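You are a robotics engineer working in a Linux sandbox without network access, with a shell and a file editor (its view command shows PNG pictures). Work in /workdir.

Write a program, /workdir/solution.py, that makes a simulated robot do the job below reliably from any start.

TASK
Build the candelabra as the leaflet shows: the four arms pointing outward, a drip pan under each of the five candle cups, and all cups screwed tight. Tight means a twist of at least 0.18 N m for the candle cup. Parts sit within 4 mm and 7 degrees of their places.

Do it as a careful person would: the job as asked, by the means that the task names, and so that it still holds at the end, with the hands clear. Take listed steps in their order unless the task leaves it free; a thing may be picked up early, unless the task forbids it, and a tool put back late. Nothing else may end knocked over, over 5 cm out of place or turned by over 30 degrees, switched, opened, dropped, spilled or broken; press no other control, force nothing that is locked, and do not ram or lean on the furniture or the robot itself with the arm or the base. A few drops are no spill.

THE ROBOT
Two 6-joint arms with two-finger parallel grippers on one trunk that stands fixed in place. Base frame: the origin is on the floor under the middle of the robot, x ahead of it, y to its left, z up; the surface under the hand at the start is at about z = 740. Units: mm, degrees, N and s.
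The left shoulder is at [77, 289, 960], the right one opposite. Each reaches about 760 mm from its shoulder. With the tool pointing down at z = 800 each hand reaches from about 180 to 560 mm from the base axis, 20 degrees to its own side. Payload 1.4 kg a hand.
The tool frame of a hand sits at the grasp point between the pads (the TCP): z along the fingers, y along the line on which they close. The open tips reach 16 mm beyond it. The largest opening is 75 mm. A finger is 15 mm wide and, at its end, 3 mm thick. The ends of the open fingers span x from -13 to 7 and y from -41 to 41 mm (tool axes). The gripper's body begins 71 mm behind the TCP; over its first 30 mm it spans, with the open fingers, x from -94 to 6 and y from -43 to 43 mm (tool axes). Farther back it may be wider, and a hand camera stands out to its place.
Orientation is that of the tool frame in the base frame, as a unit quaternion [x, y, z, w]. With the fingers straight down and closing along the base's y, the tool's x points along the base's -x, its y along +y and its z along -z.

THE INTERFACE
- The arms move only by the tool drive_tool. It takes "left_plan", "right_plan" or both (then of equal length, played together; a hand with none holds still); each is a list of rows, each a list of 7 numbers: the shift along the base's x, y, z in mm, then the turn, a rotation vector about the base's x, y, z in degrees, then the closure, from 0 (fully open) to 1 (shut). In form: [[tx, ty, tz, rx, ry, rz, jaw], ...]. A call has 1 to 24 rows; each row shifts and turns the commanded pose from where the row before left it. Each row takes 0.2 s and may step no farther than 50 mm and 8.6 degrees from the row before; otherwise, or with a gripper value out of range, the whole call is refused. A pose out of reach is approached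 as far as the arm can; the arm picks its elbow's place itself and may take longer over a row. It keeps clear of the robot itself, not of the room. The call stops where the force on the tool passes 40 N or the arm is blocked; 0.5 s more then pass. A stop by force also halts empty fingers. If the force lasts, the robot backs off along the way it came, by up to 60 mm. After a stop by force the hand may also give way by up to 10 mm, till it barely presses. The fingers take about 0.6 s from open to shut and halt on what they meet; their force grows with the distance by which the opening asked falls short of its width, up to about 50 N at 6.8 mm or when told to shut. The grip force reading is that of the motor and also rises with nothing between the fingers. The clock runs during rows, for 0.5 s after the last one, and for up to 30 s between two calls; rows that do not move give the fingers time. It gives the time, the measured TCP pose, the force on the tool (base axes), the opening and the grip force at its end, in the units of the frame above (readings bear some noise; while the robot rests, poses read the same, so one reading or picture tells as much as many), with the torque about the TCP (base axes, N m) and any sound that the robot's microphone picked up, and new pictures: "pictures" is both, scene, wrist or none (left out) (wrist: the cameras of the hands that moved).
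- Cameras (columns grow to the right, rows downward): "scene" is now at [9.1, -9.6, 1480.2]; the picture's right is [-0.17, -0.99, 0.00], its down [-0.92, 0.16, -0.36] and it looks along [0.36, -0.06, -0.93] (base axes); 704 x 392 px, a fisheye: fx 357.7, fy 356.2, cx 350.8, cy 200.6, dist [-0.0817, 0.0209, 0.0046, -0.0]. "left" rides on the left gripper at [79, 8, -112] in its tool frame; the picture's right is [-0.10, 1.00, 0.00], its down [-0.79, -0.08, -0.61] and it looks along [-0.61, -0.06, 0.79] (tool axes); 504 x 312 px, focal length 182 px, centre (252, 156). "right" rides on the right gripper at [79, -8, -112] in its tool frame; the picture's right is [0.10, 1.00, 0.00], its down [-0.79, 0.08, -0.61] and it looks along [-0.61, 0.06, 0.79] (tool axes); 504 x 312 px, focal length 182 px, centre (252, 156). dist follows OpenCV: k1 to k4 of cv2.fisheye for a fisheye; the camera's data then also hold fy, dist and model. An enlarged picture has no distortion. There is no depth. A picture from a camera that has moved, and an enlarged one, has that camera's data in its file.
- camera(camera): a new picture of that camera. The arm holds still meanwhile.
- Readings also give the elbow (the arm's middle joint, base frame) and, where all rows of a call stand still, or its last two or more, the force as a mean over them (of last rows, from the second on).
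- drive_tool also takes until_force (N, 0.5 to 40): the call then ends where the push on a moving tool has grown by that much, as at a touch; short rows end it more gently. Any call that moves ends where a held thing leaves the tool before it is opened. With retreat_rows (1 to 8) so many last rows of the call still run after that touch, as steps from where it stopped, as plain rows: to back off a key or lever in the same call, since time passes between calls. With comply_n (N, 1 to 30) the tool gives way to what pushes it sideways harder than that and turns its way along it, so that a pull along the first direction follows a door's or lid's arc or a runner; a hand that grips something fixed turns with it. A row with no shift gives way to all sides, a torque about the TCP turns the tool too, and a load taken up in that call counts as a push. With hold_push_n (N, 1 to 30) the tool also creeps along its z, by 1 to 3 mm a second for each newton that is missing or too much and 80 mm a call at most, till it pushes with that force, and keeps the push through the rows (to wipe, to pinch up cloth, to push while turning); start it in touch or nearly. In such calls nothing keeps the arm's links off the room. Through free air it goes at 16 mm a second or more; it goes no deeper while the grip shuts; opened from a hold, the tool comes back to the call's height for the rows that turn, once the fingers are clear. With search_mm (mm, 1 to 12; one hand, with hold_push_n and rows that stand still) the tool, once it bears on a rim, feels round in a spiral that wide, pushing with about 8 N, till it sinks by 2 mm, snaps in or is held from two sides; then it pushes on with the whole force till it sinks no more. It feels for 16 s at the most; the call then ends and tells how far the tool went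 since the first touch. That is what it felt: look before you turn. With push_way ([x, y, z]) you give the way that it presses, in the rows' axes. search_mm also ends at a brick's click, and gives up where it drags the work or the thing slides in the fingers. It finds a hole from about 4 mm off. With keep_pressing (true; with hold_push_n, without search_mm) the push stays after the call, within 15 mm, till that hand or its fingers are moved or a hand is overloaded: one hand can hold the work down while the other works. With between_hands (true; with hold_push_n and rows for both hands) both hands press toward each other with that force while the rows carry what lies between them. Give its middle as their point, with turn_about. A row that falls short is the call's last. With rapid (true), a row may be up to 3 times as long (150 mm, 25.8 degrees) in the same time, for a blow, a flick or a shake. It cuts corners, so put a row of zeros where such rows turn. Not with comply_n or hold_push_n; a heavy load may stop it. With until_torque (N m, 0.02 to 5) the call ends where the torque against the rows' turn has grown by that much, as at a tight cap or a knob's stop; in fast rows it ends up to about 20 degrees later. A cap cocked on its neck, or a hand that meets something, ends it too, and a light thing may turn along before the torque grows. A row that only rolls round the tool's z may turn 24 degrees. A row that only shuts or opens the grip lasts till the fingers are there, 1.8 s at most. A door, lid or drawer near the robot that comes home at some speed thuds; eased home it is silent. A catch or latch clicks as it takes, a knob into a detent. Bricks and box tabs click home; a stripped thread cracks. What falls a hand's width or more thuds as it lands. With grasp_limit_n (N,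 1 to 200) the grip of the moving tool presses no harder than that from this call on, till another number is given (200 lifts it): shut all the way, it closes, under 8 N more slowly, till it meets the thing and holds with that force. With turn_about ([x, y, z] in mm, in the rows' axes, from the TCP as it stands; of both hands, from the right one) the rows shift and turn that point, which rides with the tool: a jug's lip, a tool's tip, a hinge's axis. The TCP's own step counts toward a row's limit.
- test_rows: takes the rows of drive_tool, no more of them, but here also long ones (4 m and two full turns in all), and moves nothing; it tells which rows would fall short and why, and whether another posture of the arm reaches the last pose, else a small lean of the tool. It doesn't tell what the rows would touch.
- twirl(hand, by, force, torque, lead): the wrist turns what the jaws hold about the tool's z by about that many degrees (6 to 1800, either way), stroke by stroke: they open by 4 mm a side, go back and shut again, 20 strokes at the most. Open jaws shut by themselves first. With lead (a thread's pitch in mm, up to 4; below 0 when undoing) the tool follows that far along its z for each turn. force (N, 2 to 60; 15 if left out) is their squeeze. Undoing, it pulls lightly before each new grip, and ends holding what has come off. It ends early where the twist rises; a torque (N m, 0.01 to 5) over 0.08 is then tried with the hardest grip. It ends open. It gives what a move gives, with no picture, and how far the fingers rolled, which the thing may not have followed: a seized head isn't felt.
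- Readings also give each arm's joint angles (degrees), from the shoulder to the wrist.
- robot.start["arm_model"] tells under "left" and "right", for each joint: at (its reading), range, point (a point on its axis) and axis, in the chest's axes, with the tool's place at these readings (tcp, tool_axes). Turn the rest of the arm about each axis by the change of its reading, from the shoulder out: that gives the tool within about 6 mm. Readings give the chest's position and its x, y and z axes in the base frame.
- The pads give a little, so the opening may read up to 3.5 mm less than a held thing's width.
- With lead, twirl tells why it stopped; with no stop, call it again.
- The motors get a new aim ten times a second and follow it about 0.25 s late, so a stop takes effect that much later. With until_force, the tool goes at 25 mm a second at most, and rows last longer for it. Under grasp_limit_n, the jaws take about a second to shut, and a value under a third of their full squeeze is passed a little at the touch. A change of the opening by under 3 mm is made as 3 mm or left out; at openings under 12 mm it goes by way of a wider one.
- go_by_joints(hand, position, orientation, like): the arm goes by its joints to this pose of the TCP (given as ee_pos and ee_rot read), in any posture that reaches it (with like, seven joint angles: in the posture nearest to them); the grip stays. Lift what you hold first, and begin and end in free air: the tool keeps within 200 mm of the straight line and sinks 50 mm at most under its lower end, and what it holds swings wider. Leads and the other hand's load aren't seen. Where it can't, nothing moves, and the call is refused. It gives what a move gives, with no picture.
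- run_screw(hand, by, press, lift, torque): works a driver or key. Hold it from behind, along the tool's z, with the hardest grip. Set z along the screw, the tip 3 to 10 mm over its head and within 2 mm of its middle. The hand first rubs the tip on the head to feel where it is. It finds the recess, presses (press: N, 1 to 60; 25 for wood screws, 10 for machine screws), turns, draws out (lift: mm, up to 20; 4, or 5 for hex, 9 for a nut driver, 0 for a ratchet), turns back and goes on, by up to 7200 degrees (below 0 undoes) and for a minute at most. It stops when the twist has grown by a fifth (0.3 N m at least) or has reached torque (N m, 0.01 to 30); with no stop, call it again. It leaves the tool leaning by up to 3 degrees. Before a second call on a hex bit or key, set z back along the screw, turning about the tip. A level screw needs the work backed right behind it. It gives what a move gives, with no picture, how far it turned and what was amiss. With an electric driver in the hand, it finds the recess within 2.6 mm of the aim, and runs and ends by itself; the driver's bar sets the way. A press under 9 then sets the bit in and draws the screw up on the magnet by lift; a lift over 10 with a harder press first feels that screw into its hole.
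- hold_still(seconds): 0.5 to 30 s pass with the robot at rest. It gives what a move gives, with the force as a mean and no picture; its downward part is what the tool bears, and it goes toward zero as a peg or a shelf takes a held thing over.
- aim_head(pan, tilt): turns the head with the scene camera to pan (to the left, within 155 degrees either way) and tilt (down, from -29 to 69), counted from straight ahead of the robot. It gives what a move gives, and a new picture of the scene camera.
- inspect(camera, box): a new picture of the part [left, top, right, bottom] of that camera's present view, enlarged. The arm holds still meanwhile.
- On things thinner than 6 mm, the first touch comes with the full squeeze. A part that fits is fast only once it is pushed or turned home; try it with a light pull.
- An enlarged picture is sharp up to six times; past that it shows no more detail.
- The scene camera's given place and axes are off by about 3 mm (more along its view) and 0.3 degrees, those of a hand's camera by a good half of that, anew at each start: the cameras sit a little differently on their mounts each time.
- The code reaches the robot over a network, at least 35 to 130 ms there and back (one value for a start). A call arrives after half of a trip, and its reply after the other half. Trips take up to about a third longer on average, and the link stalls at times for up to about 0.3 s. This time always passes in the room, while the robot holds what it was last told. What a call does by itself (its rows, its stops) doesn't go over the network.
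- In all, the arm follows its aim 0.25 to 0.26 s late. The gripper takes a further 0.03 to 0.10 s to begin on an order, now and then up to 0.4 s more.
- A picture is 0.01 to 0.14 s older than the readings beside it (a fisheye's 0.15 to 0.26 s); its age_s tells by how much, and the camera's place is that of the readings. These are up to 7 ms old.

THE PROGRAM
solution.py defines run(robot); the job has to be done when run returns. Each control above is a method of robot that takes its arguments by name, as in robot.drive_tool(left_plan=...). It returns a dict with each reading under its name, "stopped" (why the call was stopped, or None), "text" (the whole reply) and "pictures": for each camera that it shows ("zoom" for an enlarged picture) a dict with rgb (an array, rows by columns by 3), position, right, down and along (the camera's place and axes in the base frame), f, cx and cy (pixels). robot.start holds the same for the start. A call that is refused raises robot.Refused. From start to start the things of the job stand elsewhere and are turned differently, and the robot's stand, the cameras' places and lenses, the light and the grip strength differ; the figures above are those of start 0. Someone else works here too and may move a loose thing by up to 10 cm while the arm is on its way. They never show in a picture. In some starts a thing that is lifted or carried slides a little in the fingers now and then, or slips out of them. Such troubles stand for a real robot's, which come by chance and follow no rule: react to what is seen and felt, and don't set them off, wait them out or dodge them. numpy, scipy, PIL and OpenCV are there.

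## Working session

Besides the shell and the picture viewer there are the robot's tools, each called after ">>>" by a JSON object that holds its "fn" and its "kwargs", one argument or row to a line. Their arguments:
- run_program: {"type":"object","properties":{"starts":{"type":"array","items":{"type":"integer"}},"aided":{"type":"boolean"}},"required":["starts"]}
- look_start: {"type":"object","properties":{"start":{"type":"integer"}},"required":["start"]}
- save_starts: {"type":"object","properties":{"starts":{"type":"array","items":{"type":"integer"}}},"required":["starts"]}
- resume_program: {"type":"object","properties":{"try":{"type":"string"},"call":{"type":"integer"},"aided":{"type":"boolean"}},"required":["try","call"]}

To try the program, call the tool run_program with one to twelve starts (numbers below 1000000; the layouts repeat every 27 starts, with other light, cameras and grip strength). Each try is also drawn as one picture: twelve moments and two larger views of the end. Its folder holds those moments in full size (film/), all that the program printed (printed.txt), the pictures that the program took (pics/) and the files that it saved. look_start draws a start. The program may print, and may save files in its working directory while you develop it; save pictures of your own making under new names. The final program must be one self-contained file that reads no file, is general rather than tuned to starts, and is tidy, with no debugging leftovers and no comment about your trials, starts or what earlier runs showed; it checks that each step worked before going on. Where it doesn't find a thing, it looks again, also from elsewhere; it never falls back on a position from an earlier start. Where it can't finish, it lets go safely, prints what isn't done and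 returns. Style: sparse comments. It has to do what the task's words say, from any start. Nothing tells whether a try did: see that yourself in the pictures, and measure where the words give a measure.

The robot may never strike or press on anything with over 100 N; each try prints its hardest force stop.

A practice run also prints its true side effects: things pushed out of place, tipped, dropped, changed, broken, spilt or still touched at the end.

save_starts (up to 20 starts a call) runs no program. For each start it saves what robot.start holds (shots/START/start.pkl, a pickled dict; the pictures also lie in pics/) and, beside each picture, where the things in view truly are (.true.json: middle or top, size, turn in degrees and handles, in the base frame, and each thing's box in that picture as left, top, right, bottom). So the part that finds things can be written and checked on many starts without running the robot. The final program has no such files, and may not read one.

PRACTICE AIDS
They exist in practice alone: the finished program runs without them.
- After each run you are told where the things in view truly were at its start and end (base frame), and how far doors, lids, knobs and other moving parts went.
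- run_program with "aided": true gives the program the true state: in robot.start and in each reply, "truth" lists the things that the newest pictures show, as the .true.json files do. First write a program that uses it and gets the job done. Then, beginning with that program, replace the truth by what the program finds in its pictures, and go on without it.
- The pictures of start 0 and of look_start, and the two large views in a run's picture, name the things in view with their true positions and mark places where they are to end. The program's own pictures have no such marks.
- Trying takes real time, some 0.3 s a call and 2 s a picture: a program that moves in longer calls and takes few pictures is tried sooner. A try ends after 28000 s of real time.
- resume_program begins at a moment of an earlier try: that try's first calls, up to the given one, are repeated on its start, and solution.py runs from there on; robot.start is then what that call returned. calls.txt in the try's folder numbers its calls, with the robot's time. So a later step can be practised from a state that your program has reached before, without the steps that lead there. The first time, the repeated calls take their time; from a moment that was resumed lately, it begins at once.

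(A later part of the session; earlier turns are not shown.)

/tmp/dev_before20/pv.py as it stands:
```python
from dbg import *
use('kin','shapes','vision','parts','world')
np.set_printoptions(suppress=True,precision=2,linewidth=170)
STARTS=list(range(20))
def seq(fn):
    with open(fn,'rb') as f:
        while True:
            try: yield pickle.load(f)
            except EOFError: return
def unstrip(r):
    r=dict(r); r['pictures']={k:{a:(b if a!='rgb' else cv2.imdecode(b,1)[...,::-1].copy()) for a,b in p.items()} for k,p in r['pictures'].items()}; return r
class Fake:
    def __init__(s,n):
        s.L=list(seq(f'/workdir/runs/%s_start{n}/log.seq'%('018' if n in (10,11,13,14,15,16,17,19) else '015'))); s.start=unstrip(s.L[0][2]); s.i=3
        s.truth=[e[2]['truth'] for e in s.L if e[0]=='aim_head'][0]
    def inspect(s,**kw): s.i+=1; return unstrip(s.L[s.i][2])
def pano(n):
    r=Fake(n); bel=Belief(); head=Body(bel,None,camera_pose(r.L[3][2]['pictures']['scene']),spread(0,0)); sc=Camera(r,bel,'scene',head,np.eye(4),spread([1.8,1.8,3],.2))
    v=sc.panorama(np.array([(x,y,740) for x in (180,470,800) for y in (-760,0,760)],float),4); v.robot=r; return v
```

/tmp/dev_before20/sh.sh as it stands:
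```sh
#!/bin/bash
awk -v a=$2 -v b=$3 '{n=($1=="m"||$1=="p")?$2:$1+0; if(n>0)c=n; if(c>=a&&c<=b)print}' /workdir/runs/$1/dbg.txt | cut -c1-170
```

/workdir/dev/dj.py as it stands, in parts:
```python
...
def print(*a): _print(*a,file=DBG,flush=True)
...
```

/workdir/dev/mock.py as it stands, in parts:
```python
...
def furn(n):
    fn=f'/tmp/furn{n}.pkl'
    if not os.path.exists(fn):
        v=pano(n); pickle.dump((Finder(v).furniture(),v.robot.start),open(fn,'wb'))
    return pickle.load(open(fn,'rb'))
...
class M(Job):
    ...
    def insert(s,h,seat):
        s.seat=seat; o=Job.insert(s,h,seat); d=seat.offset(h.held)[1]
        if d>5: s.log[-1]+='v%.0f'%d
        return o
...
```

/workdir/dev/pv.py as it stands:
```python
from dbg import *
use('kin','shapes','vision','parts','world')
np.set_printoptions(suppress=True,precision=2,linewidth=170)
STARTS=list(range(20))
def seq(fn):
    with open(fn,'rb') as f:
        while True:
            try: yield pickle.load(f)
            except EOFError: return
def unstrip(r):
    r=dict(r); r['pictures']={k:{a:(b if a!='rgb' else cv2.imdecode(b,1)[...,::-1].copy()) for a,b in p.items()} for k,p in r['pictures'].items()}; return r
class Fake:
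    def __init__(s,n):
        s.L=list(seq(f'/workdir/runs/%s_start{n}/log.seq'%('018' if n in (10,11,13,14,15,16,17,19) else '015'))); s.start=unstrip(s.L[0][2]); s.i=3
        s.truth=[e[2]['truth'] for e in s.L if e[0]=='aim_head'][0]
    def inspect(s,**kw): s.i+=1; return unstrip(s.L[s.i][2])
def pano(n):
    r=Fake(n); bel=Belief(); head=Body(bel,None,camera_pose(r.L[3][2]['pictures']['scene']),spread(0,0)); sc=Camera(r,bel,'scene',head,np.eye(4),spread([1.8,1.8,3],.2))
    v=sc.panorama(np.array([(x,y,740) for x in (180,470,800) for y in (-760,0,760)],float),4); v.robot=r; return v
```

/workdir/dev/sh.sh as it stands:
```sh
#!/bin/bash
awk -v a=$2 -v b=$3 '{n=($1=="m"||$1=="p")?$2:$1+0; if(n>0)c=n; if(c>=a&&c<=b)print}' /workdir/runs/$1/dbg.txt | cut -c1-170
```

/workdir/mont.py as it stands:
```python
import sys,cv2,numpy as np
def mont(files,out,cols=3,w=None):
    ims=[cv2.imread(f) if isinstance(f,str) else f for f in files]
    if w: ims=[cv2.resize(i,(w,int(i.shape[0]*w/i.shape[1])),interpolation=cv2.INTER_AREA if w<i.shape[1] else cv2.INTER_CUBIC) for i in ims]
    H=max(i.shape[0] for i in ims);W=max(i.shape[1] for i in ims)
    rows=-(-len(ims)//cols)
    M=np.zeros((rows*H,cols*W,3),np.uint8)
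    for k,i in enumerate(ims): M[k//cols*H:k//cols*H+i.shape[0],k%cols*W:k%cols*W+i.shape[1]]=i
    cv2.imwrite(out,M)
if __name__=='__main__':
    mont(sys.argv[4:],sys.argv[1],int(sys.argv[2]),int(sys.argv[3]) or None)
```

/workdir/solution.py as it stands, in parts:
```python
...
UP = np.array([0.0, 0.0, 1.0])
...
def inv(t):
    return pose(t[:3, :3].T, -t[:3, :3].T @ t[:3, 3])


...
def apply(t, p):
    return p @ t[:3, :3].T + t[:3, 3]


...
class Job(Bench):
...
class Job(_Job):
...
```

```bash
cd /workdir/dev; cat > /tmp/tb.py <<'E'
import sys; sys.path.insert(0,'/workdir/dev')
from mock import *
for n in STARTS:
    (table,leaf),start=furn(n)
    c=cv2.boxPoints(cv2.minAreaRect(table[:,:2].astype(np.float32)))
    e=sorted(zip(c,np.roll(c,1,0)),key=lambda e:e[0][1]+e[1][1])
    (a,b),(l0,l1)=e[0],e[-1]
    y=lambda a,b,x:a[1]+(b[1]-a[1])*(x-a[0])/(b[0]-a[0])
    f=sorted(zip(c,np.roll(c,1,0)),key=lambda e:e[0][0]+e[1][0])
    x=lambda a,b,y:a[0]+(b[0]-a[0])*(y-a[1])/(b[1]-a[1])
    print(n,'right y at x=-110,240,500: %.0f %.0f %.0f'%tuple(y(a,b,v) for v in (-110,240,500)),'left %.0f %.0f'%tuple(y(l0,l1,v) for v in (-110,500)),'front %.0f %.0f'%(x(*f[0],-300),x(*f[0],300)),'back %.0f'%x(*f[-1],0),'size',np.array(cv2.minAreaRect(table[:,:2].astype(np.float32))[1]).round(),start['right_elbow'],start['right_ee_pos'])
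E
python3 /tmp/tb.py
```

```text
0 right y at x=-110,240,500: -593 -597 -600 left 636 630 front 253 259 back 842 size [1229.  586.] [143.9, -248.3, 1212.1] [312.1, -115.4, 984.7]
1 right y at x=-110,240,500: -602 -602 -602 left 631 631 front 210 210 back 793 size [1233.  583.] [158.9, -264.1, 1210.1] [352.1, -177.8, 963.2]
2 right y at x=-110,240,500: -471 -470 -469 left 772 775 front 211 209 back 799 size [ 589. 1244.] [152.0, -239.1, 1207.9] [318.2, -99.5, 963.6]
3 right y at x=-110,240,500: -556 -555 -555 left 682 684 front 208 206 back 791 size [ 584. 1239.] [162.1, -262.1, 1209.1] [354.4, -173.9, 962.3]
4 right y at x=-110,240,500: -711 -710 -709 left 528 530 front 203 201 back 786 size [ 584. 1239.] [60.9, -300.0, 1223.0] [268.0, -290.0, 1006.8]
5 right y at x=-110,240,500: -404 -403 -403 left 840 841 front 155 154 back 739 size [ 585. 1244.] [132.0, -228.8, 1211.2] [268.9, -51.6, 963.3]
6 right y at x=-110,240,500: -564 -563 -563 left 677 678 front 212 212 back 801 size [ 589. 1241.] [157.1, -234.0, 1204.8] [321.1, -91.2, 963.2]
7 right y at x=-110,240,500: -716 -715 -715 left 522 523 front 358 356 back 951 size [ 594. 1238.] [83.0, -297.0, 1223.9] [289.5, -269.1, 962.8]
8 right y at x=-110,240,500: -560 -559 -559 left 675 676 front 313 312 back 900 size [ 587. 1235.] [97.2, -321.9, 1222.8] [269.5, -448.6, 961.8]
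9 right y at x=-110,240,500: -508 -511 -513 left 741 736 front 257 262 back 853 size [1249.  594.] [145.0, -245.9, 1211.0] [315.3, -110.5, 963.0]
10 right y at x=-110,240,500: -611 -612 -613 left 645 643 front 303 305 back 905 size [1255.  601.] [114.0, -289.1, 1222.0] [316.9, -235.8, 963.1]
11 right y at x=-110,240,500: -750 -748 -747 left 472 475 front 303 300 back 884 size [ 583. 1221.] [118.0, -294.0, 1221.0] [322.7, -268.0, 1005.5]
12 right y at x=-110,240,500: -459 -459 -460 left 774 773 front 209 210 back 792 size [1233.  582.] [107.1, -313.0, 1222.1] [304.2, -383.5, 960.3]
13 right y at x=-110,240,500: -715 -714 -713 left 526 527 front 260 259 back 854 size [ 594. 1241.] [153.0, -310.8, 1213.0] [360.1, -339.5, 962.8]
14 right y at x=-110,240,500: -515 -511 -508 left 728 735 front 254 247 back 841 size [ 590. 1243.] [100.0, -318.0, 1222.9] [286.1, -422.8, 993.4]
15 right y at x=-110,240,500: -608 -608 -609 left 623 623 front 297 298 back 883 size [1231.  586.] [95.9, -322.0, 1223.0] [264.0, -457.5, 961.7]
16 right y at x=-110,240,500: -546 -549 -551 left 686 681 front 250 255 back 839 size [1231.  586.] [100.1, -281.2, 1222.9] [284.4, -175.8, 1010.9]
17 right y at x=-110,240,500: -659 -658 -658 left 575 576 front 302 301 back 886 size [ 584. 1234.] [132.1, -281.0, 1218.1] [330.7, -215.0, 962.8]
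18 right y at x=-110,240,500: -616 -615 -615 left 633 635 front 257 256 back 851 size [ 594. 1249.] [115.0, -272.2, 1221.0] [295.3, -155.5, 992.2]
19 right y at x=-110,240,500: -596 -597 -598 left 637 635 front 302 304 back 888 size [1233.  585.] [132.0, -280.9, 1217.9] [331.4, -214.3, 961.9]
```

```bash
cd /workdir/dev; for r in ../runs/019_* ../runs/020_*; do grep -H "blocked" $r/dbg.txt | cut -c1-160; done; ls ../runs/020_start5/pics | head; python3 /workdir/mont.py /tmp/m.png 2 704 ../runs/020_start5/film/0[25]*.png ../runs/020_start5/film/06*.png ../runs/020_start5/film/11*.png
```

```text
../runs/020_start5/dbg.txt:   STOP 644 drive_tool stopped in row 11 (right hand): the arm was blocked (forearm on something outside); the commanded pose is now 
../runs/020_start5/dbg.txt:   STOP 862 drive_tool stopped in row 11 (right hand): the arm was blocked (forearm on something outside); the commanded pose is now 
../runs/020_start5/dbg.txt:   STOP 874 drive_tool stopped in row 16 (right hand): the arm was blocked (forearm on something outside); the commanded pose is now 
000_left.json
000_left.png
000_right.json
000_right.png
000_scene.json
000_scene.png
001_zoom.json
001_zoom.png
002_zoom.json
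002_zoom.png
```

```bash
cd /workdir/dev; ./sh.sh 020_start5 254 312 | cut -c1-150
```

```text
     p 254 l 2 [369.2  54.7 856. ] st [ 1.6 -0.1  0.2] F [-1.4  0.9  0.3] T -0.02 w 62.1 el 104
     p 255 l 7 [368.6  54.7 964.1] st [ 2.  -0.3  2.1] F [-0.6  0.4 -1.3] T -0.02 w 62.1 el 86
     m 256 left hub q0.86 n88 [-1.14  0.48  0.08] [-0.58  0.16  0.18] 
     m 256 left foot q0.82 n52 [0.07 0.75 1.09] [-0.32  0.13 -0.2 ] 
     m 257 right hub q0.90 n65 [ 0.4   0.79 -0.39] [ 0.34 -0.05 -0.19] 
     m 257 right foot q0.93 n24 [ 0.11 -0.23 -0.11] [ 0.08  0.06 -0.12] 
257 t317   measure [ 0.47 -0.47  0.26] [-0.47  0.02 -0.47] sd [0.26 0.37 0.35] F [-0.6  0.4 -1.3] w 62.1
257 t317 TAKE arm [375. 560. 766.] left lean 30 head -51 cost 4.9 open 23
     travel left [365. 573. 825.]
     p 258 l 24 [364.2 572.9 828. ] st [ 1.9 -0.6  0. ] F [1.  0.1 0.7] T 0.03 w 23.1 el 86
     m 259 left arm q0.74 n61 [-1.1   0.72  3.25] [ 0.2   0.35 -0.39] 
     p 260 l 5 [373.5 563.7 781.4] st [ 1.6 -1.7  0.1] F [-0.2  0.9  0.5] T -0.03 w 23.1 el 91
     m 261 left arm q0.76 n78 [0.69 0.62 1.61] [ 0.26  0.17 -0.08] 
     p 262 l 4 [376.7 557.9 763. ] st [ 1.6 -1.2  0.5] F [ 0.4 -0.3  0.5] T -0.01 w 23.1 el 92
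     p 263 l 2 [376.9 557.9 762.6] st [ 1.4 -1.2  0.9] F [0.4 1.3 0.5] T -0.01 w 6.5 el 92
263 t331   width 6.5 7.2 [0.4 1.3 0.5]
     p 264 l 7 [365.  570.3 823.8] st [1.7 1.1 2. ] F [ 0.1 -0.5 -1.5] T 0.01 w 6.5 el 86
     m 265 left arm q0.83 n68 [0.18 0.43 0.11] [ 0.23 -0.36  1.24] 
265 t333 INSERT arm [359.  62. 839.]
     travel left [326.  91. 916.]
     p 267 l 26 [324.8  94.4 917.4] st [ 3.1 -2.   2.9] F [ 1.7 -1.2 -1.4] T -0.03 w 6.5 el 122 off [-11.63  12.41  55.11]
     p 268 l 1 [325.9  91.6 916.9] st [ 2.9 -2.3  2. ] F [ 0.4  0.3 -1.1] T -0.01 w 6.5 el 122 off [-10.18   9.81  54.76]
     m 269 left arm q0.78 n63 [0.02 0.28 0.1 ] [-0.03 -0.03  0.38] 
     m 270 right foot+ q0.81 n132 [ 0.19  0.95 -0.75] [ 0.21 -0.12 -0.32] 
     m 271 left foot+ q0.75 n96 [-1.33 -0.67 -1.04] [-0.37  0.13  0.54] 
     m 272 left hub q0.79 n62 [-0.07 -0.03 -0.13] [-0.5  -0.02 -0.46] 
     m 272 left foot q0.87 n11 [-0.05 -0.05 -0.01] [-0.02  0.05 -0.03] 
     p 273 l 4 [337.9  82.8 895. ] st [ 0.9 -3.1 -0.4] F [-0.3 -0.2  0.1] T -0.01 w 6.5 el 123 off [ 2.21  0.94 33.61]
     p 274 l 1 [335.7  82.1 891.8] st [ 1.2 -3.2  0.4] F [ 0.1  0.  -0.4] T 0.0 w 6.5 el 124 off [-0.2   0.28 30.19]
     m 275 left arm q0.75 n61 [-0.04  0.17  0.05] [-0.01  0.04  0.18] 
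     m 276 left arm q0.74 n45 [0.06 0.02 0.01] [ 0.01 -0.01  0.1 ] 
     m 276 left hub q0.87 n28 [-0.06 -0.74  0.15] [-0.44  0.2   0.12] 
     m 276 left foot q0.86 n34 [0.02 0.14 0.41] [-0.13  0.11 -0.01] 
     m 277 right arm q0.83 n53 [-0.72 -0.9  -1.  ] [-0.14 -0.11 -0.8 ] 
     m 277 right hub q0.88 n66 [ 0.01  0.68 -0.12] [ 0.48 -0.12  0.15] 
     m 277 right foot q0.94 n26 [ 0.15 -0.09 -0.04] [ 0.06  0.1  -0.04] 
277 t344   measure [ 0.5  29.32  0.35] [-0.54  0.22 29.31] sd [0.4  0.71 0.32] F [ 0.1  0.  -0.4] w 6.5
     p 278 l 1 [334.2  81.6 888.4] st [ 2.7 -2.7  0.4] F [0.  0.5 0.1] T 0.0 w 6.5 el 124 off [-1.7  -0.39 26.86]
     p 279 l 1 [334.6  81.5 886.3] st [ 3.2 -2.3  0.8] F [ 1.  -1.3  0.2] T -0.01 w 6.5 el 124 off [-1.15 -0.44 24.83]
     p 280 l 1 [336.7  80.6 884.9] st [ 1.8 -1.1  0.5] F [ 0.2 -0.4  1. ] T 0.0 w 6.5 el 125 off [ 1.04 -1.48 23.63]
     p 281 l 1 [337.5  79.9 884.7] st [ 0.5  0.5 -1.1] F [-0.1  0.4  4.8] T -0.02 w 6.5 el 125 off [ 1.98 -2.31 23.78]
     CIRCLE
     p 282 l 17 [338.6  80.  885.3] st [-1.8  1.7 -2. ] F [ 1.7 -1.5  1.7] T 0.0 w 6.5 el 124 off [ 3.07 -1.91 24.01]
     CIRCLE
     p 283 l 17 [335.6  83.3 882.6] st [-0.5 -0.4  0.3] F [ 1.2 -0.9 -0.6] T 0.0 w 6.5 el 125 off [-0.05  1.71 20.96]
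     p 284 l 1 [335.9  83.9 881.9] st [-0.7 -1.8 -0.8] F [ 1.8 -1.  -0.4] T 0.05 w 6.5 el 125 off [ 0.17  2.15 20.36]
     p 285 l 1 [335.3  82.8 880. ] st [-0.2 -1.8 -0.6] F [-0.2  1.8  0.5] T -0.02 w 6.5 el 125 off [-0.43  1.04 18.46]
     p 286 l 1 [335.1  82.6 878.1] st [ 0.2 -2.1 -0.1] F [ 1.   0.4 -1.8] T -0.01 w 6.5 el 125 off [-0.69  0.86 16.54]
     m 287 left arm q0.74 n46 [0.97 1.01 0.16] [-0.24 -0.17  2.84] 
     m 287 left hub q0.86 n22 [-0.35 -0.42 -0.36] [-0.26 -0.08 -0.08] 
     m 287 left foot q0.87 n40 [0.15 0.41 0.23] [-0.19 -0.11  0.06] 
     m 288 right arm q0.79 n49 [-0.54  0.18 -0.53] [-0.09  0.04 -1.98] 
     m 288 right hub q0.87 n67 [ 0.31  0.7  -0.23] [ 0.51  0.18 -0.59] 
     m 288 right foot q0.94 n28 [ 0.22 -0.16 -0.01] [ 0.05  0.08 -0.09] 
288 t358   measure [ 2.31 16.43  0.56] [ 0.28  2.4  16.41] sd [0.44 0.74 0.32] F [ 1.   0.4 -1.8] w 6.5
     p 289 l 1 [336.3  83.  877.2] st [ 1.5 -2.7  0.5] F [-1.1  0.5 -1.2] T 0.03 w 6.5 el 125 off [ 1.29  2.61 15.17]
     p 290 l 2 [337.1  82.  899.1] st [ 0.7 -1.8  1.4] F [ 0.5 -0.4 -1.7] T 0.03 w 6.5 el 122 off [ 1.93  1.34 37.08]
     p 291 l 1 [334.9  80.  893.8] st [ 1.  -0.4  0.1] F [ 1.2  0.  -1.4] T -0.02 w 6.5 el 123 off [-0.28 -1.09 32.23]
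     p 292 l 1 [334.3  81.7 892.4] st [ 1.9 -0.7  0.2] F [ 0.8 -0.5 -0.8] T 0.03 w 6.5 el 124 off [-0.97  0.4  30.9 ]
     m 293 left arm q0.75 n62 [0.5  0.48 0.35] [-0.38 -0.46  1.45] 
     m 294 left arm q0.75 n49 [0.16 0.15 0.11] [-0.13 -0.07  0.4 ] 
     m 294 left hub q0.85 n27 [1.5  1.   0.03] [-0.28 -0.08 -0.04] 
     m 294 left foot q0.85 n30 [-0.25  0.61  0.42] [-0.18 -0.2   0.07] 
     m 295 right arm q0.80 n51 [-0.93 -0.66 -0.95] [-0.04 -0.   -2.22] 
     m 295 right hub q0.89 n66 [ 0.14  0.17 -0.2 ] [ 0.54  0.09 -0.3 ] 
     m 295 right foot q0.91 n25 [ 0.09 -0.09 -0.05] [ 0.05  0.05 -0.07] 
295 t362   measure [ 2.03 30.23  0.15] [-1.92 -0.52 30.23] sd [0.36 0.65 0.3 ] F [ 0.8 -0.5 -0.8] w 6.5
     p 296 l 1 [334.5  82.4 889.5] st [ 2.5 -1.3 -0.8] F [0.3 0.  0.4] T 0.02 w 6.5 el 124 off [-0.73  0.71 27.95]
     p 297 l 1 [334.   81.5 887.2] st [ 3.4 -0.8 -0.1] F [-0.1  0.9 -0.6] T 0.01 w 6.5 el 125 off [-1.12 -0.09 25.62]
     p 298 l 1 [335.8  82.2 884.9] st [ 2.3 -1.4  0.5] F [-2.9  2.2  0.4] T 0.07 w 6.5 el 125 off [ 0.71  0.69 23.29]
     p 299 l 1 [336.6  81.6 884.6] st [ 1.1 -1.1 -1. ] F [ 0.1 -0.4  0.7] T -0.03 w 6.5 el 125 off [ 1.46 -0.13 23.17]
     p 300 l 1 [337.4  79.6 884.1] st [-0.6  0.9 -2.2] F [-0.2  0.4  4.3] T 0.0 w 6.5 el 125 off [ 2.41 -2.22 22.89]
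     p 301 l 1 [337.2  79.6 884.1] st [-1.8  2.1 -3.9] F [-0.8  0.1  3.1] T 0.02 w 6.5 el 126 off [ 2.31 -2.29 23.02]
     CIRCLE
     p 302 l 17 [338.4  79.6 883.9] st [-4.2  3.4 -4.1] F [-0.3  0.   4.4] T -0.01 w 6.5 el 125 off [ 3.57 -1.94 22.67]
     CIRCLE
     p 303 l 17 [337.4  80.1 884.3] st [-5.2  4.2 -5. ] F [ 1.4 -0.6  2.8] T 0.01 w 6.5 el 125 off [ 2.48 -1.57 23.04]
     CIRCLE
     p 304 l 17 [335.6  81.6 884.2] st [-4.7  3.7 -5.3] F [ 1.8 -0.5  2.2] T 0.01 w 6.5 el 125 off [ 0.7   0.07 22.77]
     p 305 l 1 [338.2  80.7 884.9] st [-0.1 -0.3 -2.4] F [-2.2 -0.1  0.6] T -0.01 w 6.5 el 123 off [ 2.86 -0.66 22.93]
     m 306 left arm q0.71 n46 [0.52 0.34 0.46] [-0.63 -0.56  1.29] 
     m 306 left hub q0.86 n28 [ 0.14  0.48 -0.84] [-0.27  0.03  0.63] 
     m 306 left foot q0.83 n36 [0.1  0.4  0.07] [-0.12 -0.15 -0.17] 
     m 307 right arm q0.78 n52 [-0.97 -0.98 -0.1 ] [ 0.01  0.11 -2.12] 
     m 307 right hub q0.88 n64 [ 0.49  0.03 -0.17] [ 0.55  0.15 -0.47] 
     m 307 right foot q0.90 n26 [-0.08 -0.02  0.01] [ 0.06  0.14 -0.06] 
307 t381   measure [ 2.88 23.72  0.56] [ 2.55 -1.12 23.73] sd [0.38 0.7  0.31] F [-2.2 -0.1  0.6] w 6.5
     p 308 l 1 [338.8  79.4 886. ] st [ 1.8 -0.6 -2.2] F [-1.   0.5 -0.5] T -0.03 w 6.5 el 122 off [ 3.17 -1.71 24.  ]
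     p 309 l 2 [337.6  80.  897.1] st [ 2.9 -1.1  0.8] F [ 0.  -0.1 -0.9] T -0.01 w 6.5 el 120 off [ 1.8  -1.08 34.78]
     p 310 l 1 [334.4  82.1 892.9] st [ 3.7 -1.7  0.4] F [ 1.7 -0.5 -0.9] T -0.02 w 6.5 el 123 off [-0.88  0.83 31.29]
     m 311 left arm q0.73 n60 [0.54 0.18 0.32] [-0.6  -0.44  1.11] 
     m 312 left arm q0.71 n45 [0.34 0.07 0.06] [-0.17 -0.14  0.57] 
     m 312 left hub q0.85 n26 [-0.28 -1.54  0.44] [-0.24  0.06 -0.11] 
     m 312 left foot q0.86 n34 [-0.34  0.48  0.31] [-0.2  -0.27 -0.1 ] 
```

```bash
cd /workdir/runs/020_start5; python3 /workdir/mont.py /tmp/m.png 2 756 v0276.jpg v0277.jpg v0287.jpg v0288.jpg v0306.jpg v0307.jpg; cd ../../dev; ./sh.sh 020_start5 312 530 | grep -E "measure|INSERT|TAKE|inserted" | cut -c1-150
```

```text
313 t384   measure [ 1.69 30.53  0.23] [-0.19  1.92 30.52] sd [0.42 0.65 0.3 ] F [ 1.7 -0.5 -0.9] w 6.5
326 t403   measure [ 2.75 17.46  0.34] [ 1.25  2.58 17.44] sd [0.45 0.72 0.3 ] F [ 0.1  1.1 -0.3] w 6.5
332 t407   measure [ 1.28 31.99  0.08] [ 1.01  1.07 31.98] sd [0.4  0.63 0.29] F [-0.1 -0.1 -0.3] w 6.5
344 t425   measure [ 3.27 23.99  1.34] [-1.46 -2.73 24.01] sd [0.35 0.73 0.31] F [-1.2  0.8  0.7] w 6.5
350 t428   measure [ 0.97 30.72  0.73] [-0.89  0.6  30.72] sd [0.37 0.62 0.29] F [ 0.9 -1.  -0.9] w 6.5
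360 t439   measure [ 3.09 18.58  0.66] [ 1.33  2.94 18.56] sd [0.44 0.7  0.3 ] F [-0.4 -1.  -0.8] w 6.5
366 t442   measure [ 1.42 32.65  0.08] [ 1.01  1.29 32.64] sd [0.4  0.62 0.29] F [-0.2 -0.1 -0.2] w 6.5
377 t460   measure [ 3.35 23.76  1.01] [ 0.25 -3.15 23.79] sd [0.34 0.7  0.31] F [-2.1 -0.5 -0.2] w 6.5
379 t462   inserted [ 3.8  37.76  1.23] [ 1.3 -1.1 -2.5]
405 t487 TAKE arm [450. 198. 766.] left lean 30 head -14 cost 5.0 open 23
416 t510 INSERT arm [360.  42. 839.]
428 t526   measure [ 0.07 32.09  0.18] [-0.07  0.01 32.09] sd [0.42 0.58 0.38] F [-0.9  0.9 -0.4] w 6.5
437 t542   measure [ 3.06 25.25  0.81] [ 1.41  2.67 25.26] sd [0.41 0.65 0.38] F [ 0.1 -0.5  0.2] w 6.5
443 t545   measure [ 2.25 30.94  0.22] [ 1.46  1.63 30.94] sd [0.39 0.55 0.35] F [ 2.1 -2.2 -0.2] w 6.5
455 t564   measure [ 1.56 25.22  0.48] [-1.24 -1.04 25.21] sd [0.49 0.74 0.38] F [-1.   0.9 -0.3] w 6.5
461 t567   measure [ 1.5  31.02  0.37] [-0.38 -1.5  31.02] sd [0.44 0.54 0.34] F [ 1.6 -2.5  0.6] w 6.5
471 t584   measure [ 4.16 25.63  0.26] [ 3.55  2.02 25.64] sd [0.38 0.54 0.36] F [-2.5  2.3  1.1] w 6.5
477 t587   measure [ 1.97 30.64  0.13] [ 1.39  1.28 30.64] sd [0.38 0.52 0.33] F [ 1.6 -1.2  0.2] w 6.5
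488 t605   measure [ 4.24 26.23  0.55] [-2.73 -3.31 26.22] sd [0.48 0.62 0.36] F [-1.5  0.1 -0.9] w 6.5
494 t608   measure [ 1.13 31.56  0.2 ] [-0.58 -1.03 31.56] sd [0.42 0.54 0.33] F [ 0.4 -0.6 -0.6] w 6.5
505 t626   measure [ 5.18 25.72  0.25] [ 1.83  4.82 25.72] sd [0.35 0.56 0.34] F [-0.2 -2.5  3.4] w 6.5
511 t629   measure [ 1.51 31.09  0.33] [ 1.14  0.85 31.1 ] sd [0.39 0.55 0.33] F [ 2.1 -2.6 -0.4] w 6.5
521 t640   measure [ 2.89 16.74  0.15] [ 0.23 -2.87 16.74] sd [0.55 0.72 0.38] F [ 0.8 -1.5 -0.1] w 6.5
523 t642   inserted [ 2.58 36.6   0.48] [ 0.2  0.5 -1.7]
```

View /tmp/m.png

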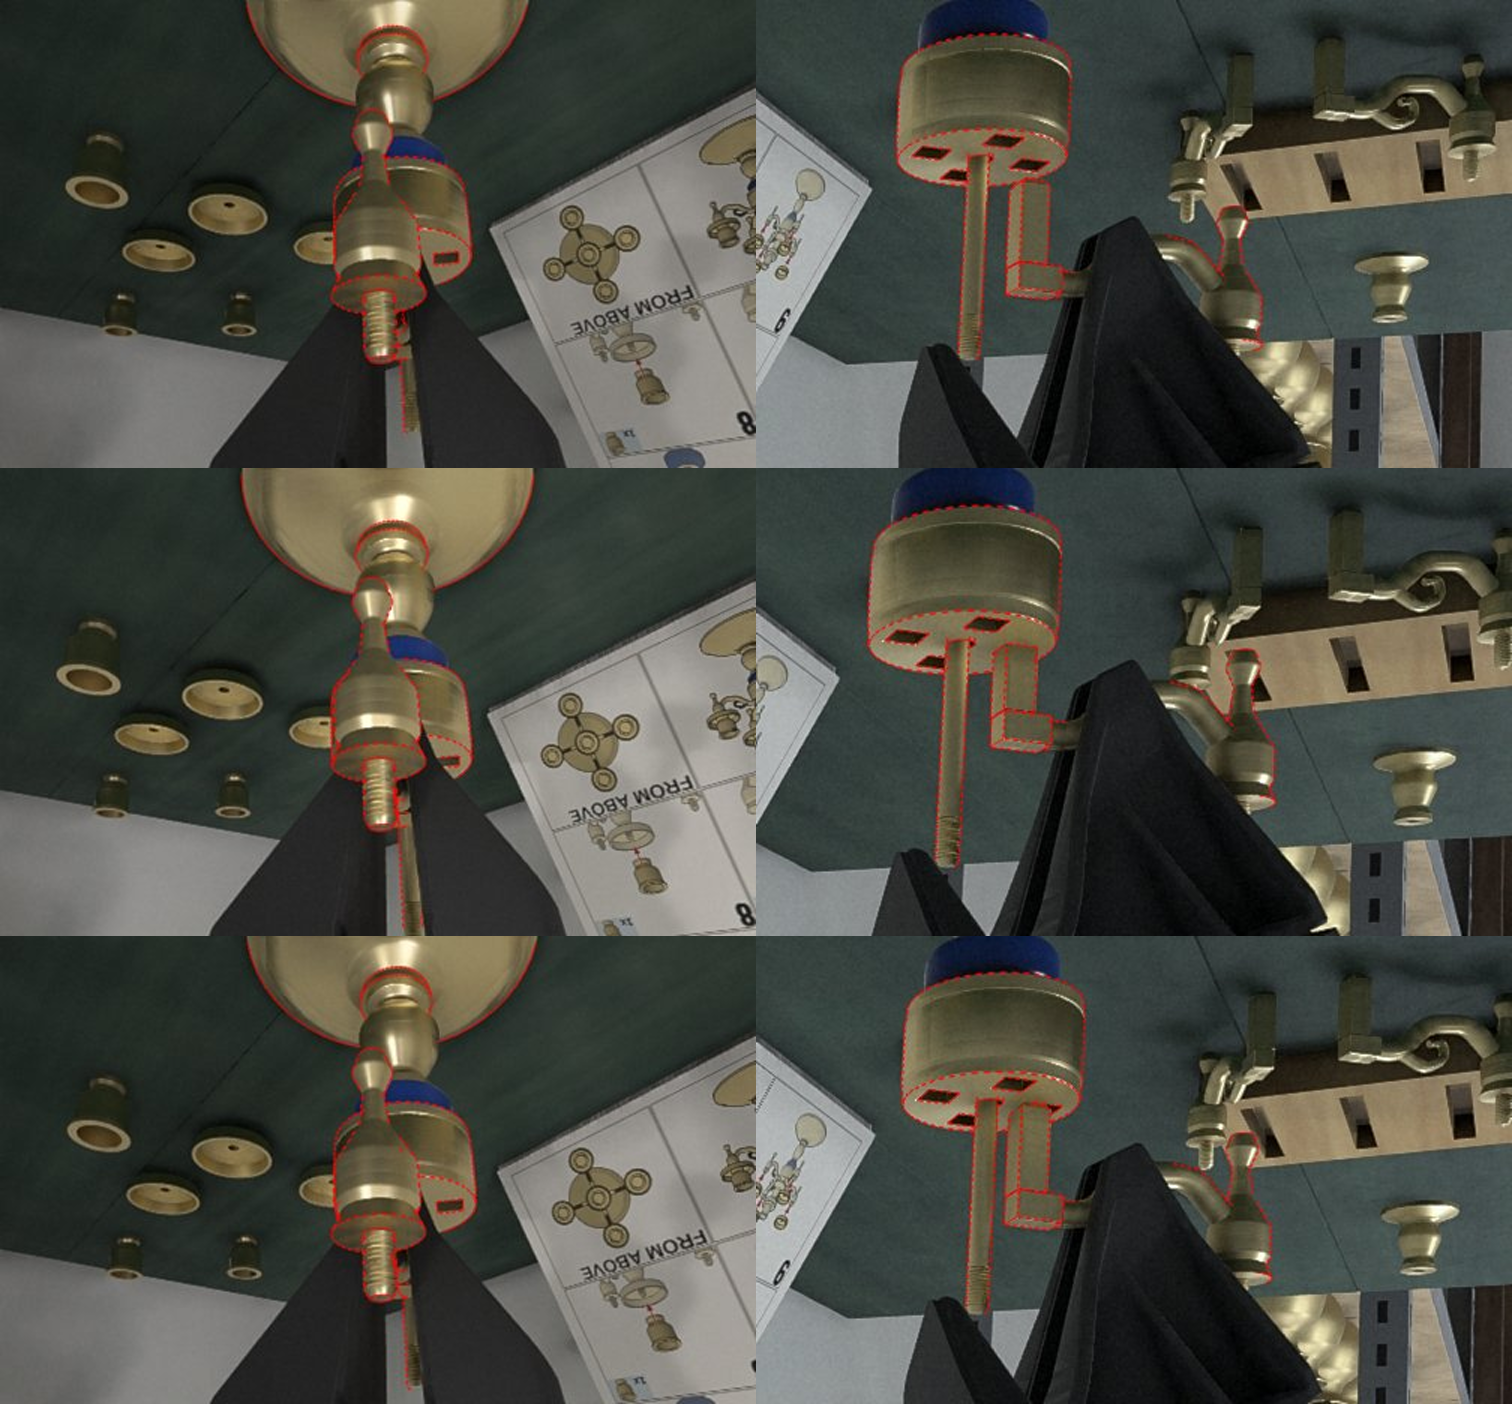

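```bash
cd /workdir/dev; cat > rp.py <<'E'
"""Offline replay of a run with its own solution.py; usage: rp.py run last_call hookfile"""
import sys,os,types,pickle
run,last=sys.argv[1],int(sys.argv[2])
os.makedirs('/tmp/rp'+run,exist_ok=True); os.chdir('/tmp/rp'+run)
G={'__name__':'sol'}
exec(compile(open(f'/workdir/runs/{run}/solution.py').read(),'sol','exec'),G)
G['REPLAY']=(run,10**6)
G['LAST']=last
class Stop(BaseException): pass
_ga=G['Rec'].__getattr__
def ga(s,name):
    if s.n>=last: raise Stop()
    return _ga(s,name)
G['Rec'].__getattr__=ga
G['pickle']=types.SimpleNamespace(load=pickle.load,dump=lambda *a:None)
G['strip']=lambda r:None
exec(open('/workdir/dev/'+sys.argv[3]).read(),G)
class R:
    class Refused(Exception): pass
    start=None
try: G['run'](R)
except Stop: pass
E
cat > h1.py <<'E'
_m=Job.measure
def measure(s,h,seat,t,d):
    o=_m(s,h,seat,t,d)
    if t is h.held:
        L=t.local; c=inv(L)
        if t.kind=='arm':
            ny=L[:3,1]*np.sign(L[1,1])
            # normal of the arm's plane in the arm's own axes
            n=L[:3,:3].T@[0,1,0]*np.sign(L[1,1])
            contact=apply(L,np.array([apply(c,np.array([0,0,8.]))[0],0,apply(c,np.array([0,0,8.]))[2]]))
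            _print(s.robot.n,h.side,'arm yaw %.1f roll %.1f y %.2f'%(np.degrees(n[0]),np.degrees(n[2]),contact[1]),'at',apply(c,np.array([0,0,8.])).round(0),np.array(o) if o else None)
        else:
            _print(s.robot.n,h.side,t.kind,'roll %.1f y %.2f'%(np.degrees(L[1,2]),apply(L,15*UP)[1]),np.array(o) if o else None)
    return o
Job.measure=measure
E
(python3 rp.py 020_start5 860 h1.py > /tmp/o1.txt 2>&1 &  python3 rp.py 020_start0 800 h1.py > /tmp/o2.txt 2>&1; wait); cat /tmp/o1.txt /tmp/o2.txt
```

```text
156 left stem roll 0.1 y -0.07 [  2.51 152.34   0.2 ]
166 left stem roll 0.0 y -0.05 [  0.67 139.63   0.59]
198 left bead roll -0.1 y -0.08 [  0.24 107.63   0.14]
207 left bead roll -0.0 y -0.04 [ 0.96 96.33  0.48]
239 left hub roll -0.4 y 0.04 [ 0.96 92.6   0.43]
246 left hub roll -0.3 y 0.07 [ 0.45 75.54  0.14]
277 left arm yaw 1.0 roll 0.2 y 0.55 at [26.  1. 16.] [ 0.5  29.32  0.35]
288 left arm yaw 2.3 roll 0.1 y 1.39 at [26.  1. 16.] [ 2.31 16.43  0.56]
295 left arm yaw 2.5 roll 0.2 y 1.58 at [26.  2. 16.] [ 2.03 30.23  0.15]
307 left arm yaw 2.5 roll 0.2 y 1.58 at [26.  2. 16.] [ 2.88 23.72  0.56]
313 left arm yaw 2.7 roll 0.2 y 1.67 at [26.  2. 16.] [ 1.69 30.53  0.23]
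326 left arm yaw 2.6 roll 0.1 y 1.62 at [26.  2. 16.] [ 2.75 17.46  0.34]
332 left arm yaw 2.9 roll 0.2 y 1.82 at [26.  2. 16.] [ 1.28 31.99  0.08]
344 left arm yaw 2.8 roll 0.1 y 1.71 at [26.  2. 16.] [ 3.27 23.99  1.34]
350 left arm yaw 3.0 roll 0.2 y 1.89 at [26.  2. 16.] [ 0.97 30.72  0.73]
360 left arm yaw 2.9 roll 0.2 y 1.77 at [26.  2. 16.] [ 3.09 18.58  0.66]
366 left arm yaw 3.0 roll 0.3 y 1.90 at [26.  2. 16.] [ 1.42 32.65  0.08]
377 left arm yaw 2.9 roll 0.2 y 1.78 at [26.  2. 16.] [ 3.35 23.76  1.01]
428 left arm yaw -1.6 roll 0.1 y -0.96 at [26. -1. 15.] [ 0.07 32.09  0.18]
437 left arm yaw -1.2 roll 0.1 y -0.71 at [26. -1. 15.] [ 3.06 25.25  0.81]
443 left arm yaw -1.8 roll 0.1 y -1.14 at [27. -1. 16.] [ 2.25 30.94  0.22]
455 left arm yaw -0.8 roll 0.4 y -0.46 at [26. -0. 15.] [ 1.56 25.22  0.48]
461 left arm yaw -2.5 roll 0.4 y -1.62 at [26. -2. 15.] [ 1.5  31.02  0.37]
471 left arm yaw -1.9 roll 0.5 y -1.23 at [26. -1. 15.] [ 4.16 25.63  0.26]
477 left arm yaw -2.1 roll 0.4 y -1.42 at [27. -1. 15.] [ 1.97 30.64  0.13]
488 left arm yaw -1.8 roll 0.6 y -1.12 at [25. -1. 15.] [ 4.24 26.23  0.55]
494 left arm yaw -2.7 roll 0.4 y -1.74 at [26. -2. 15.] [ 1.13 31.56  0.2 ]
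505 left arm yaw -2.0 roll 0.6 y -1.38 at [26. -1. 15.] [ 5.18 25.72  0.25]
511 left arm yaw -1.8 roll 0.6 y -1.30 at [26. -1. 15.] [ 1.51 31.09  0.33]
521 left arm yaw -1.4 roll 0.6 y -0.91 at [26. -1. 15.] [ 2.89 16.74  0.15]
570 left arm yaw -0.0 roll 0.3 y 0.03 at [25. -0. 16.] [ 1.18 30.99  0.83]
580 left arm yaw -0.0 roll 0.5 y -0.01 at [25.  0. 16.] [ 0.07 15.96  0.46]
613 left arm yaw -0.5 roll -0.3 y -0.37 at [28. -0. 16.] [ 0.88 29.96  0.23]
622 left arm yaw -0.3 roll -0.3 y -0.23 at [28. -0. 16.] [ 0.21 17.39  0.25]
688 left arm yaw 0.1 roll 0.7 y -0.14 at [24.  0. 17.] [ 3.4  32.06  1.  ]
699 left arm yaw 0.3 roll 1.0 y -0.16 at [24.  0. 17.] [ 2.88 24.19  0.86]
705 left arm yaw 0.4 roll 0.8 y -0.02 at [24.  0. 17.] [ 2.26 31.98  0.11]
713 left arm yaw 0.4 roll 0.7 y 0.05 at [25. -0. 17.] [ 0.09 17.7   0.29]
747 left arm yaw 28.5 roll -0.6 y -0.17 at [62.  0. 33.] [ 1.39 32.08  0.24]
757 left arm yaw 28.5 roll 0.6 y 0.04 at [62. -0. 33.] [ 2.44 23.81  6.27]
764 left arm yaw 28.5 roll 0.2 y 0.05 at [62. -0. 33.] [ 0.77 31.36  0.55]
773 left arm yaw 28.4 roll 0.2 y 0.08 at [63. -0. 33.] [ 0.21 17.78  0.13]
806 left neck roll -0.6 y 0.08 [ 0.49 55.95  0.07]
815 left neck roll -0.6 y 0.10 [ 0.63 43.69  0.25]
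842 left pan roll -0.6 y 0.00 [ 0.56 21.03  0.46]
850 left pan roll -0.4 y 0.04 [0.42 7.48 0.14]
calls 860 clock 1028 3 troubles
120 left stem roll -0.1 y 0.04 [  0.62 152.14   0.25]
128 left stem roll -0.0 y 0.06 [  0.45 139.7    0.05]
155 left bead roll 0.1 y -0.06 [  0.69 108.8    0.38]
164 left bead roll 0.5 y -0.02 [ 0.16 94.54  0.43]
208 left hub roll -0.2 y 0.05 [ 0.78 90.68  0.06]
217 left hub roll -0.2 y 0.08 [ 0.74 76.92  0.06]
248 right arm yaw -0.9 roll 0.4 y -0.64 at [27. -1. 17.] [ 0.07 32.4   0.34]
257 right arm yaw -0.4 roll 0.4 y -0.35 at [27. -0. 17.] [ 0.14 17.28  0.36]
285 left arm yaw -0.2 roll 0.4 y -0.15 at [30.  0. 15.] [ 1.24 30.49  0.64]
292 left arm yaw -0.2 roll 0.2 y -0.18 at [30.  0. 14.] [ 0.25 17.98  0.24]
323 left arm yaw -0.3 roll 0.4 y 0.01 at [24. -0. 16.] [ 1.75 31.39  0.5 ]
332 left arm yaw -0.1 roll 0.2 y 0.01 at [24. -0. 16.] [ 0.76 15.92  0.25]
363 left arm yaw -0.8 roll -0.2 y -0.50 at [26. -0. 16.] [ 0.73 33.63  0.37]
372 left arm yaw -0.4 roll -0.2 y -0.31 at [26. -0. 16.] [ 0.25 17.31  0.26]
402 left neck roll -0.4 y 0.05 [ 0.9  55.99  0.18]
412 left neck roll -0.4 y 0.13 [ 0.84 43.1   0.28]
440 right pan roll 0.4 y -0.04 [ 0.78 20.83  0.39]
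449 right pan roll 0.4 y -0.03 [0.6  6.72 0.1 ]
479 right cup roll 0.2 y -0.17 [ 0.91 15.99  0.06]
490 right cup roll 0.2 y -0.23 [0.21 4.68 0.08]
575 left pan roll 0.6 y 0.08 [ 1.32 21.95  0.24]
583 left pan roll 0.2 y -0.01 [0.93 4.87 0.31]
612 right pan roll 0.4 y -0.06 [ 1.55 20.89  0.16]
620 right pan roll 0.3 y -0.12 [0.93 5.26 0.12]
649 right pan roll 0.6 y 0.00 [ 0.39 19.85  0.18]
658 right pan roll 0.4 y -0.01 [0.55 3.89 0.39]
686 right pan roll -0.2 y -0.05 [ 1.53 18.35  0.35]
695 right pan roll 0.1 y -0.01 [0.91 5.17 0.39]
724 right cup roll 0.8 y -0.30 [ 0.43 14.95  0.6 ]
731 right cup roll 0.8 y -0.26 [0.1  4.23 0.5 ]
calls 800 clock 962 1 troubles
```

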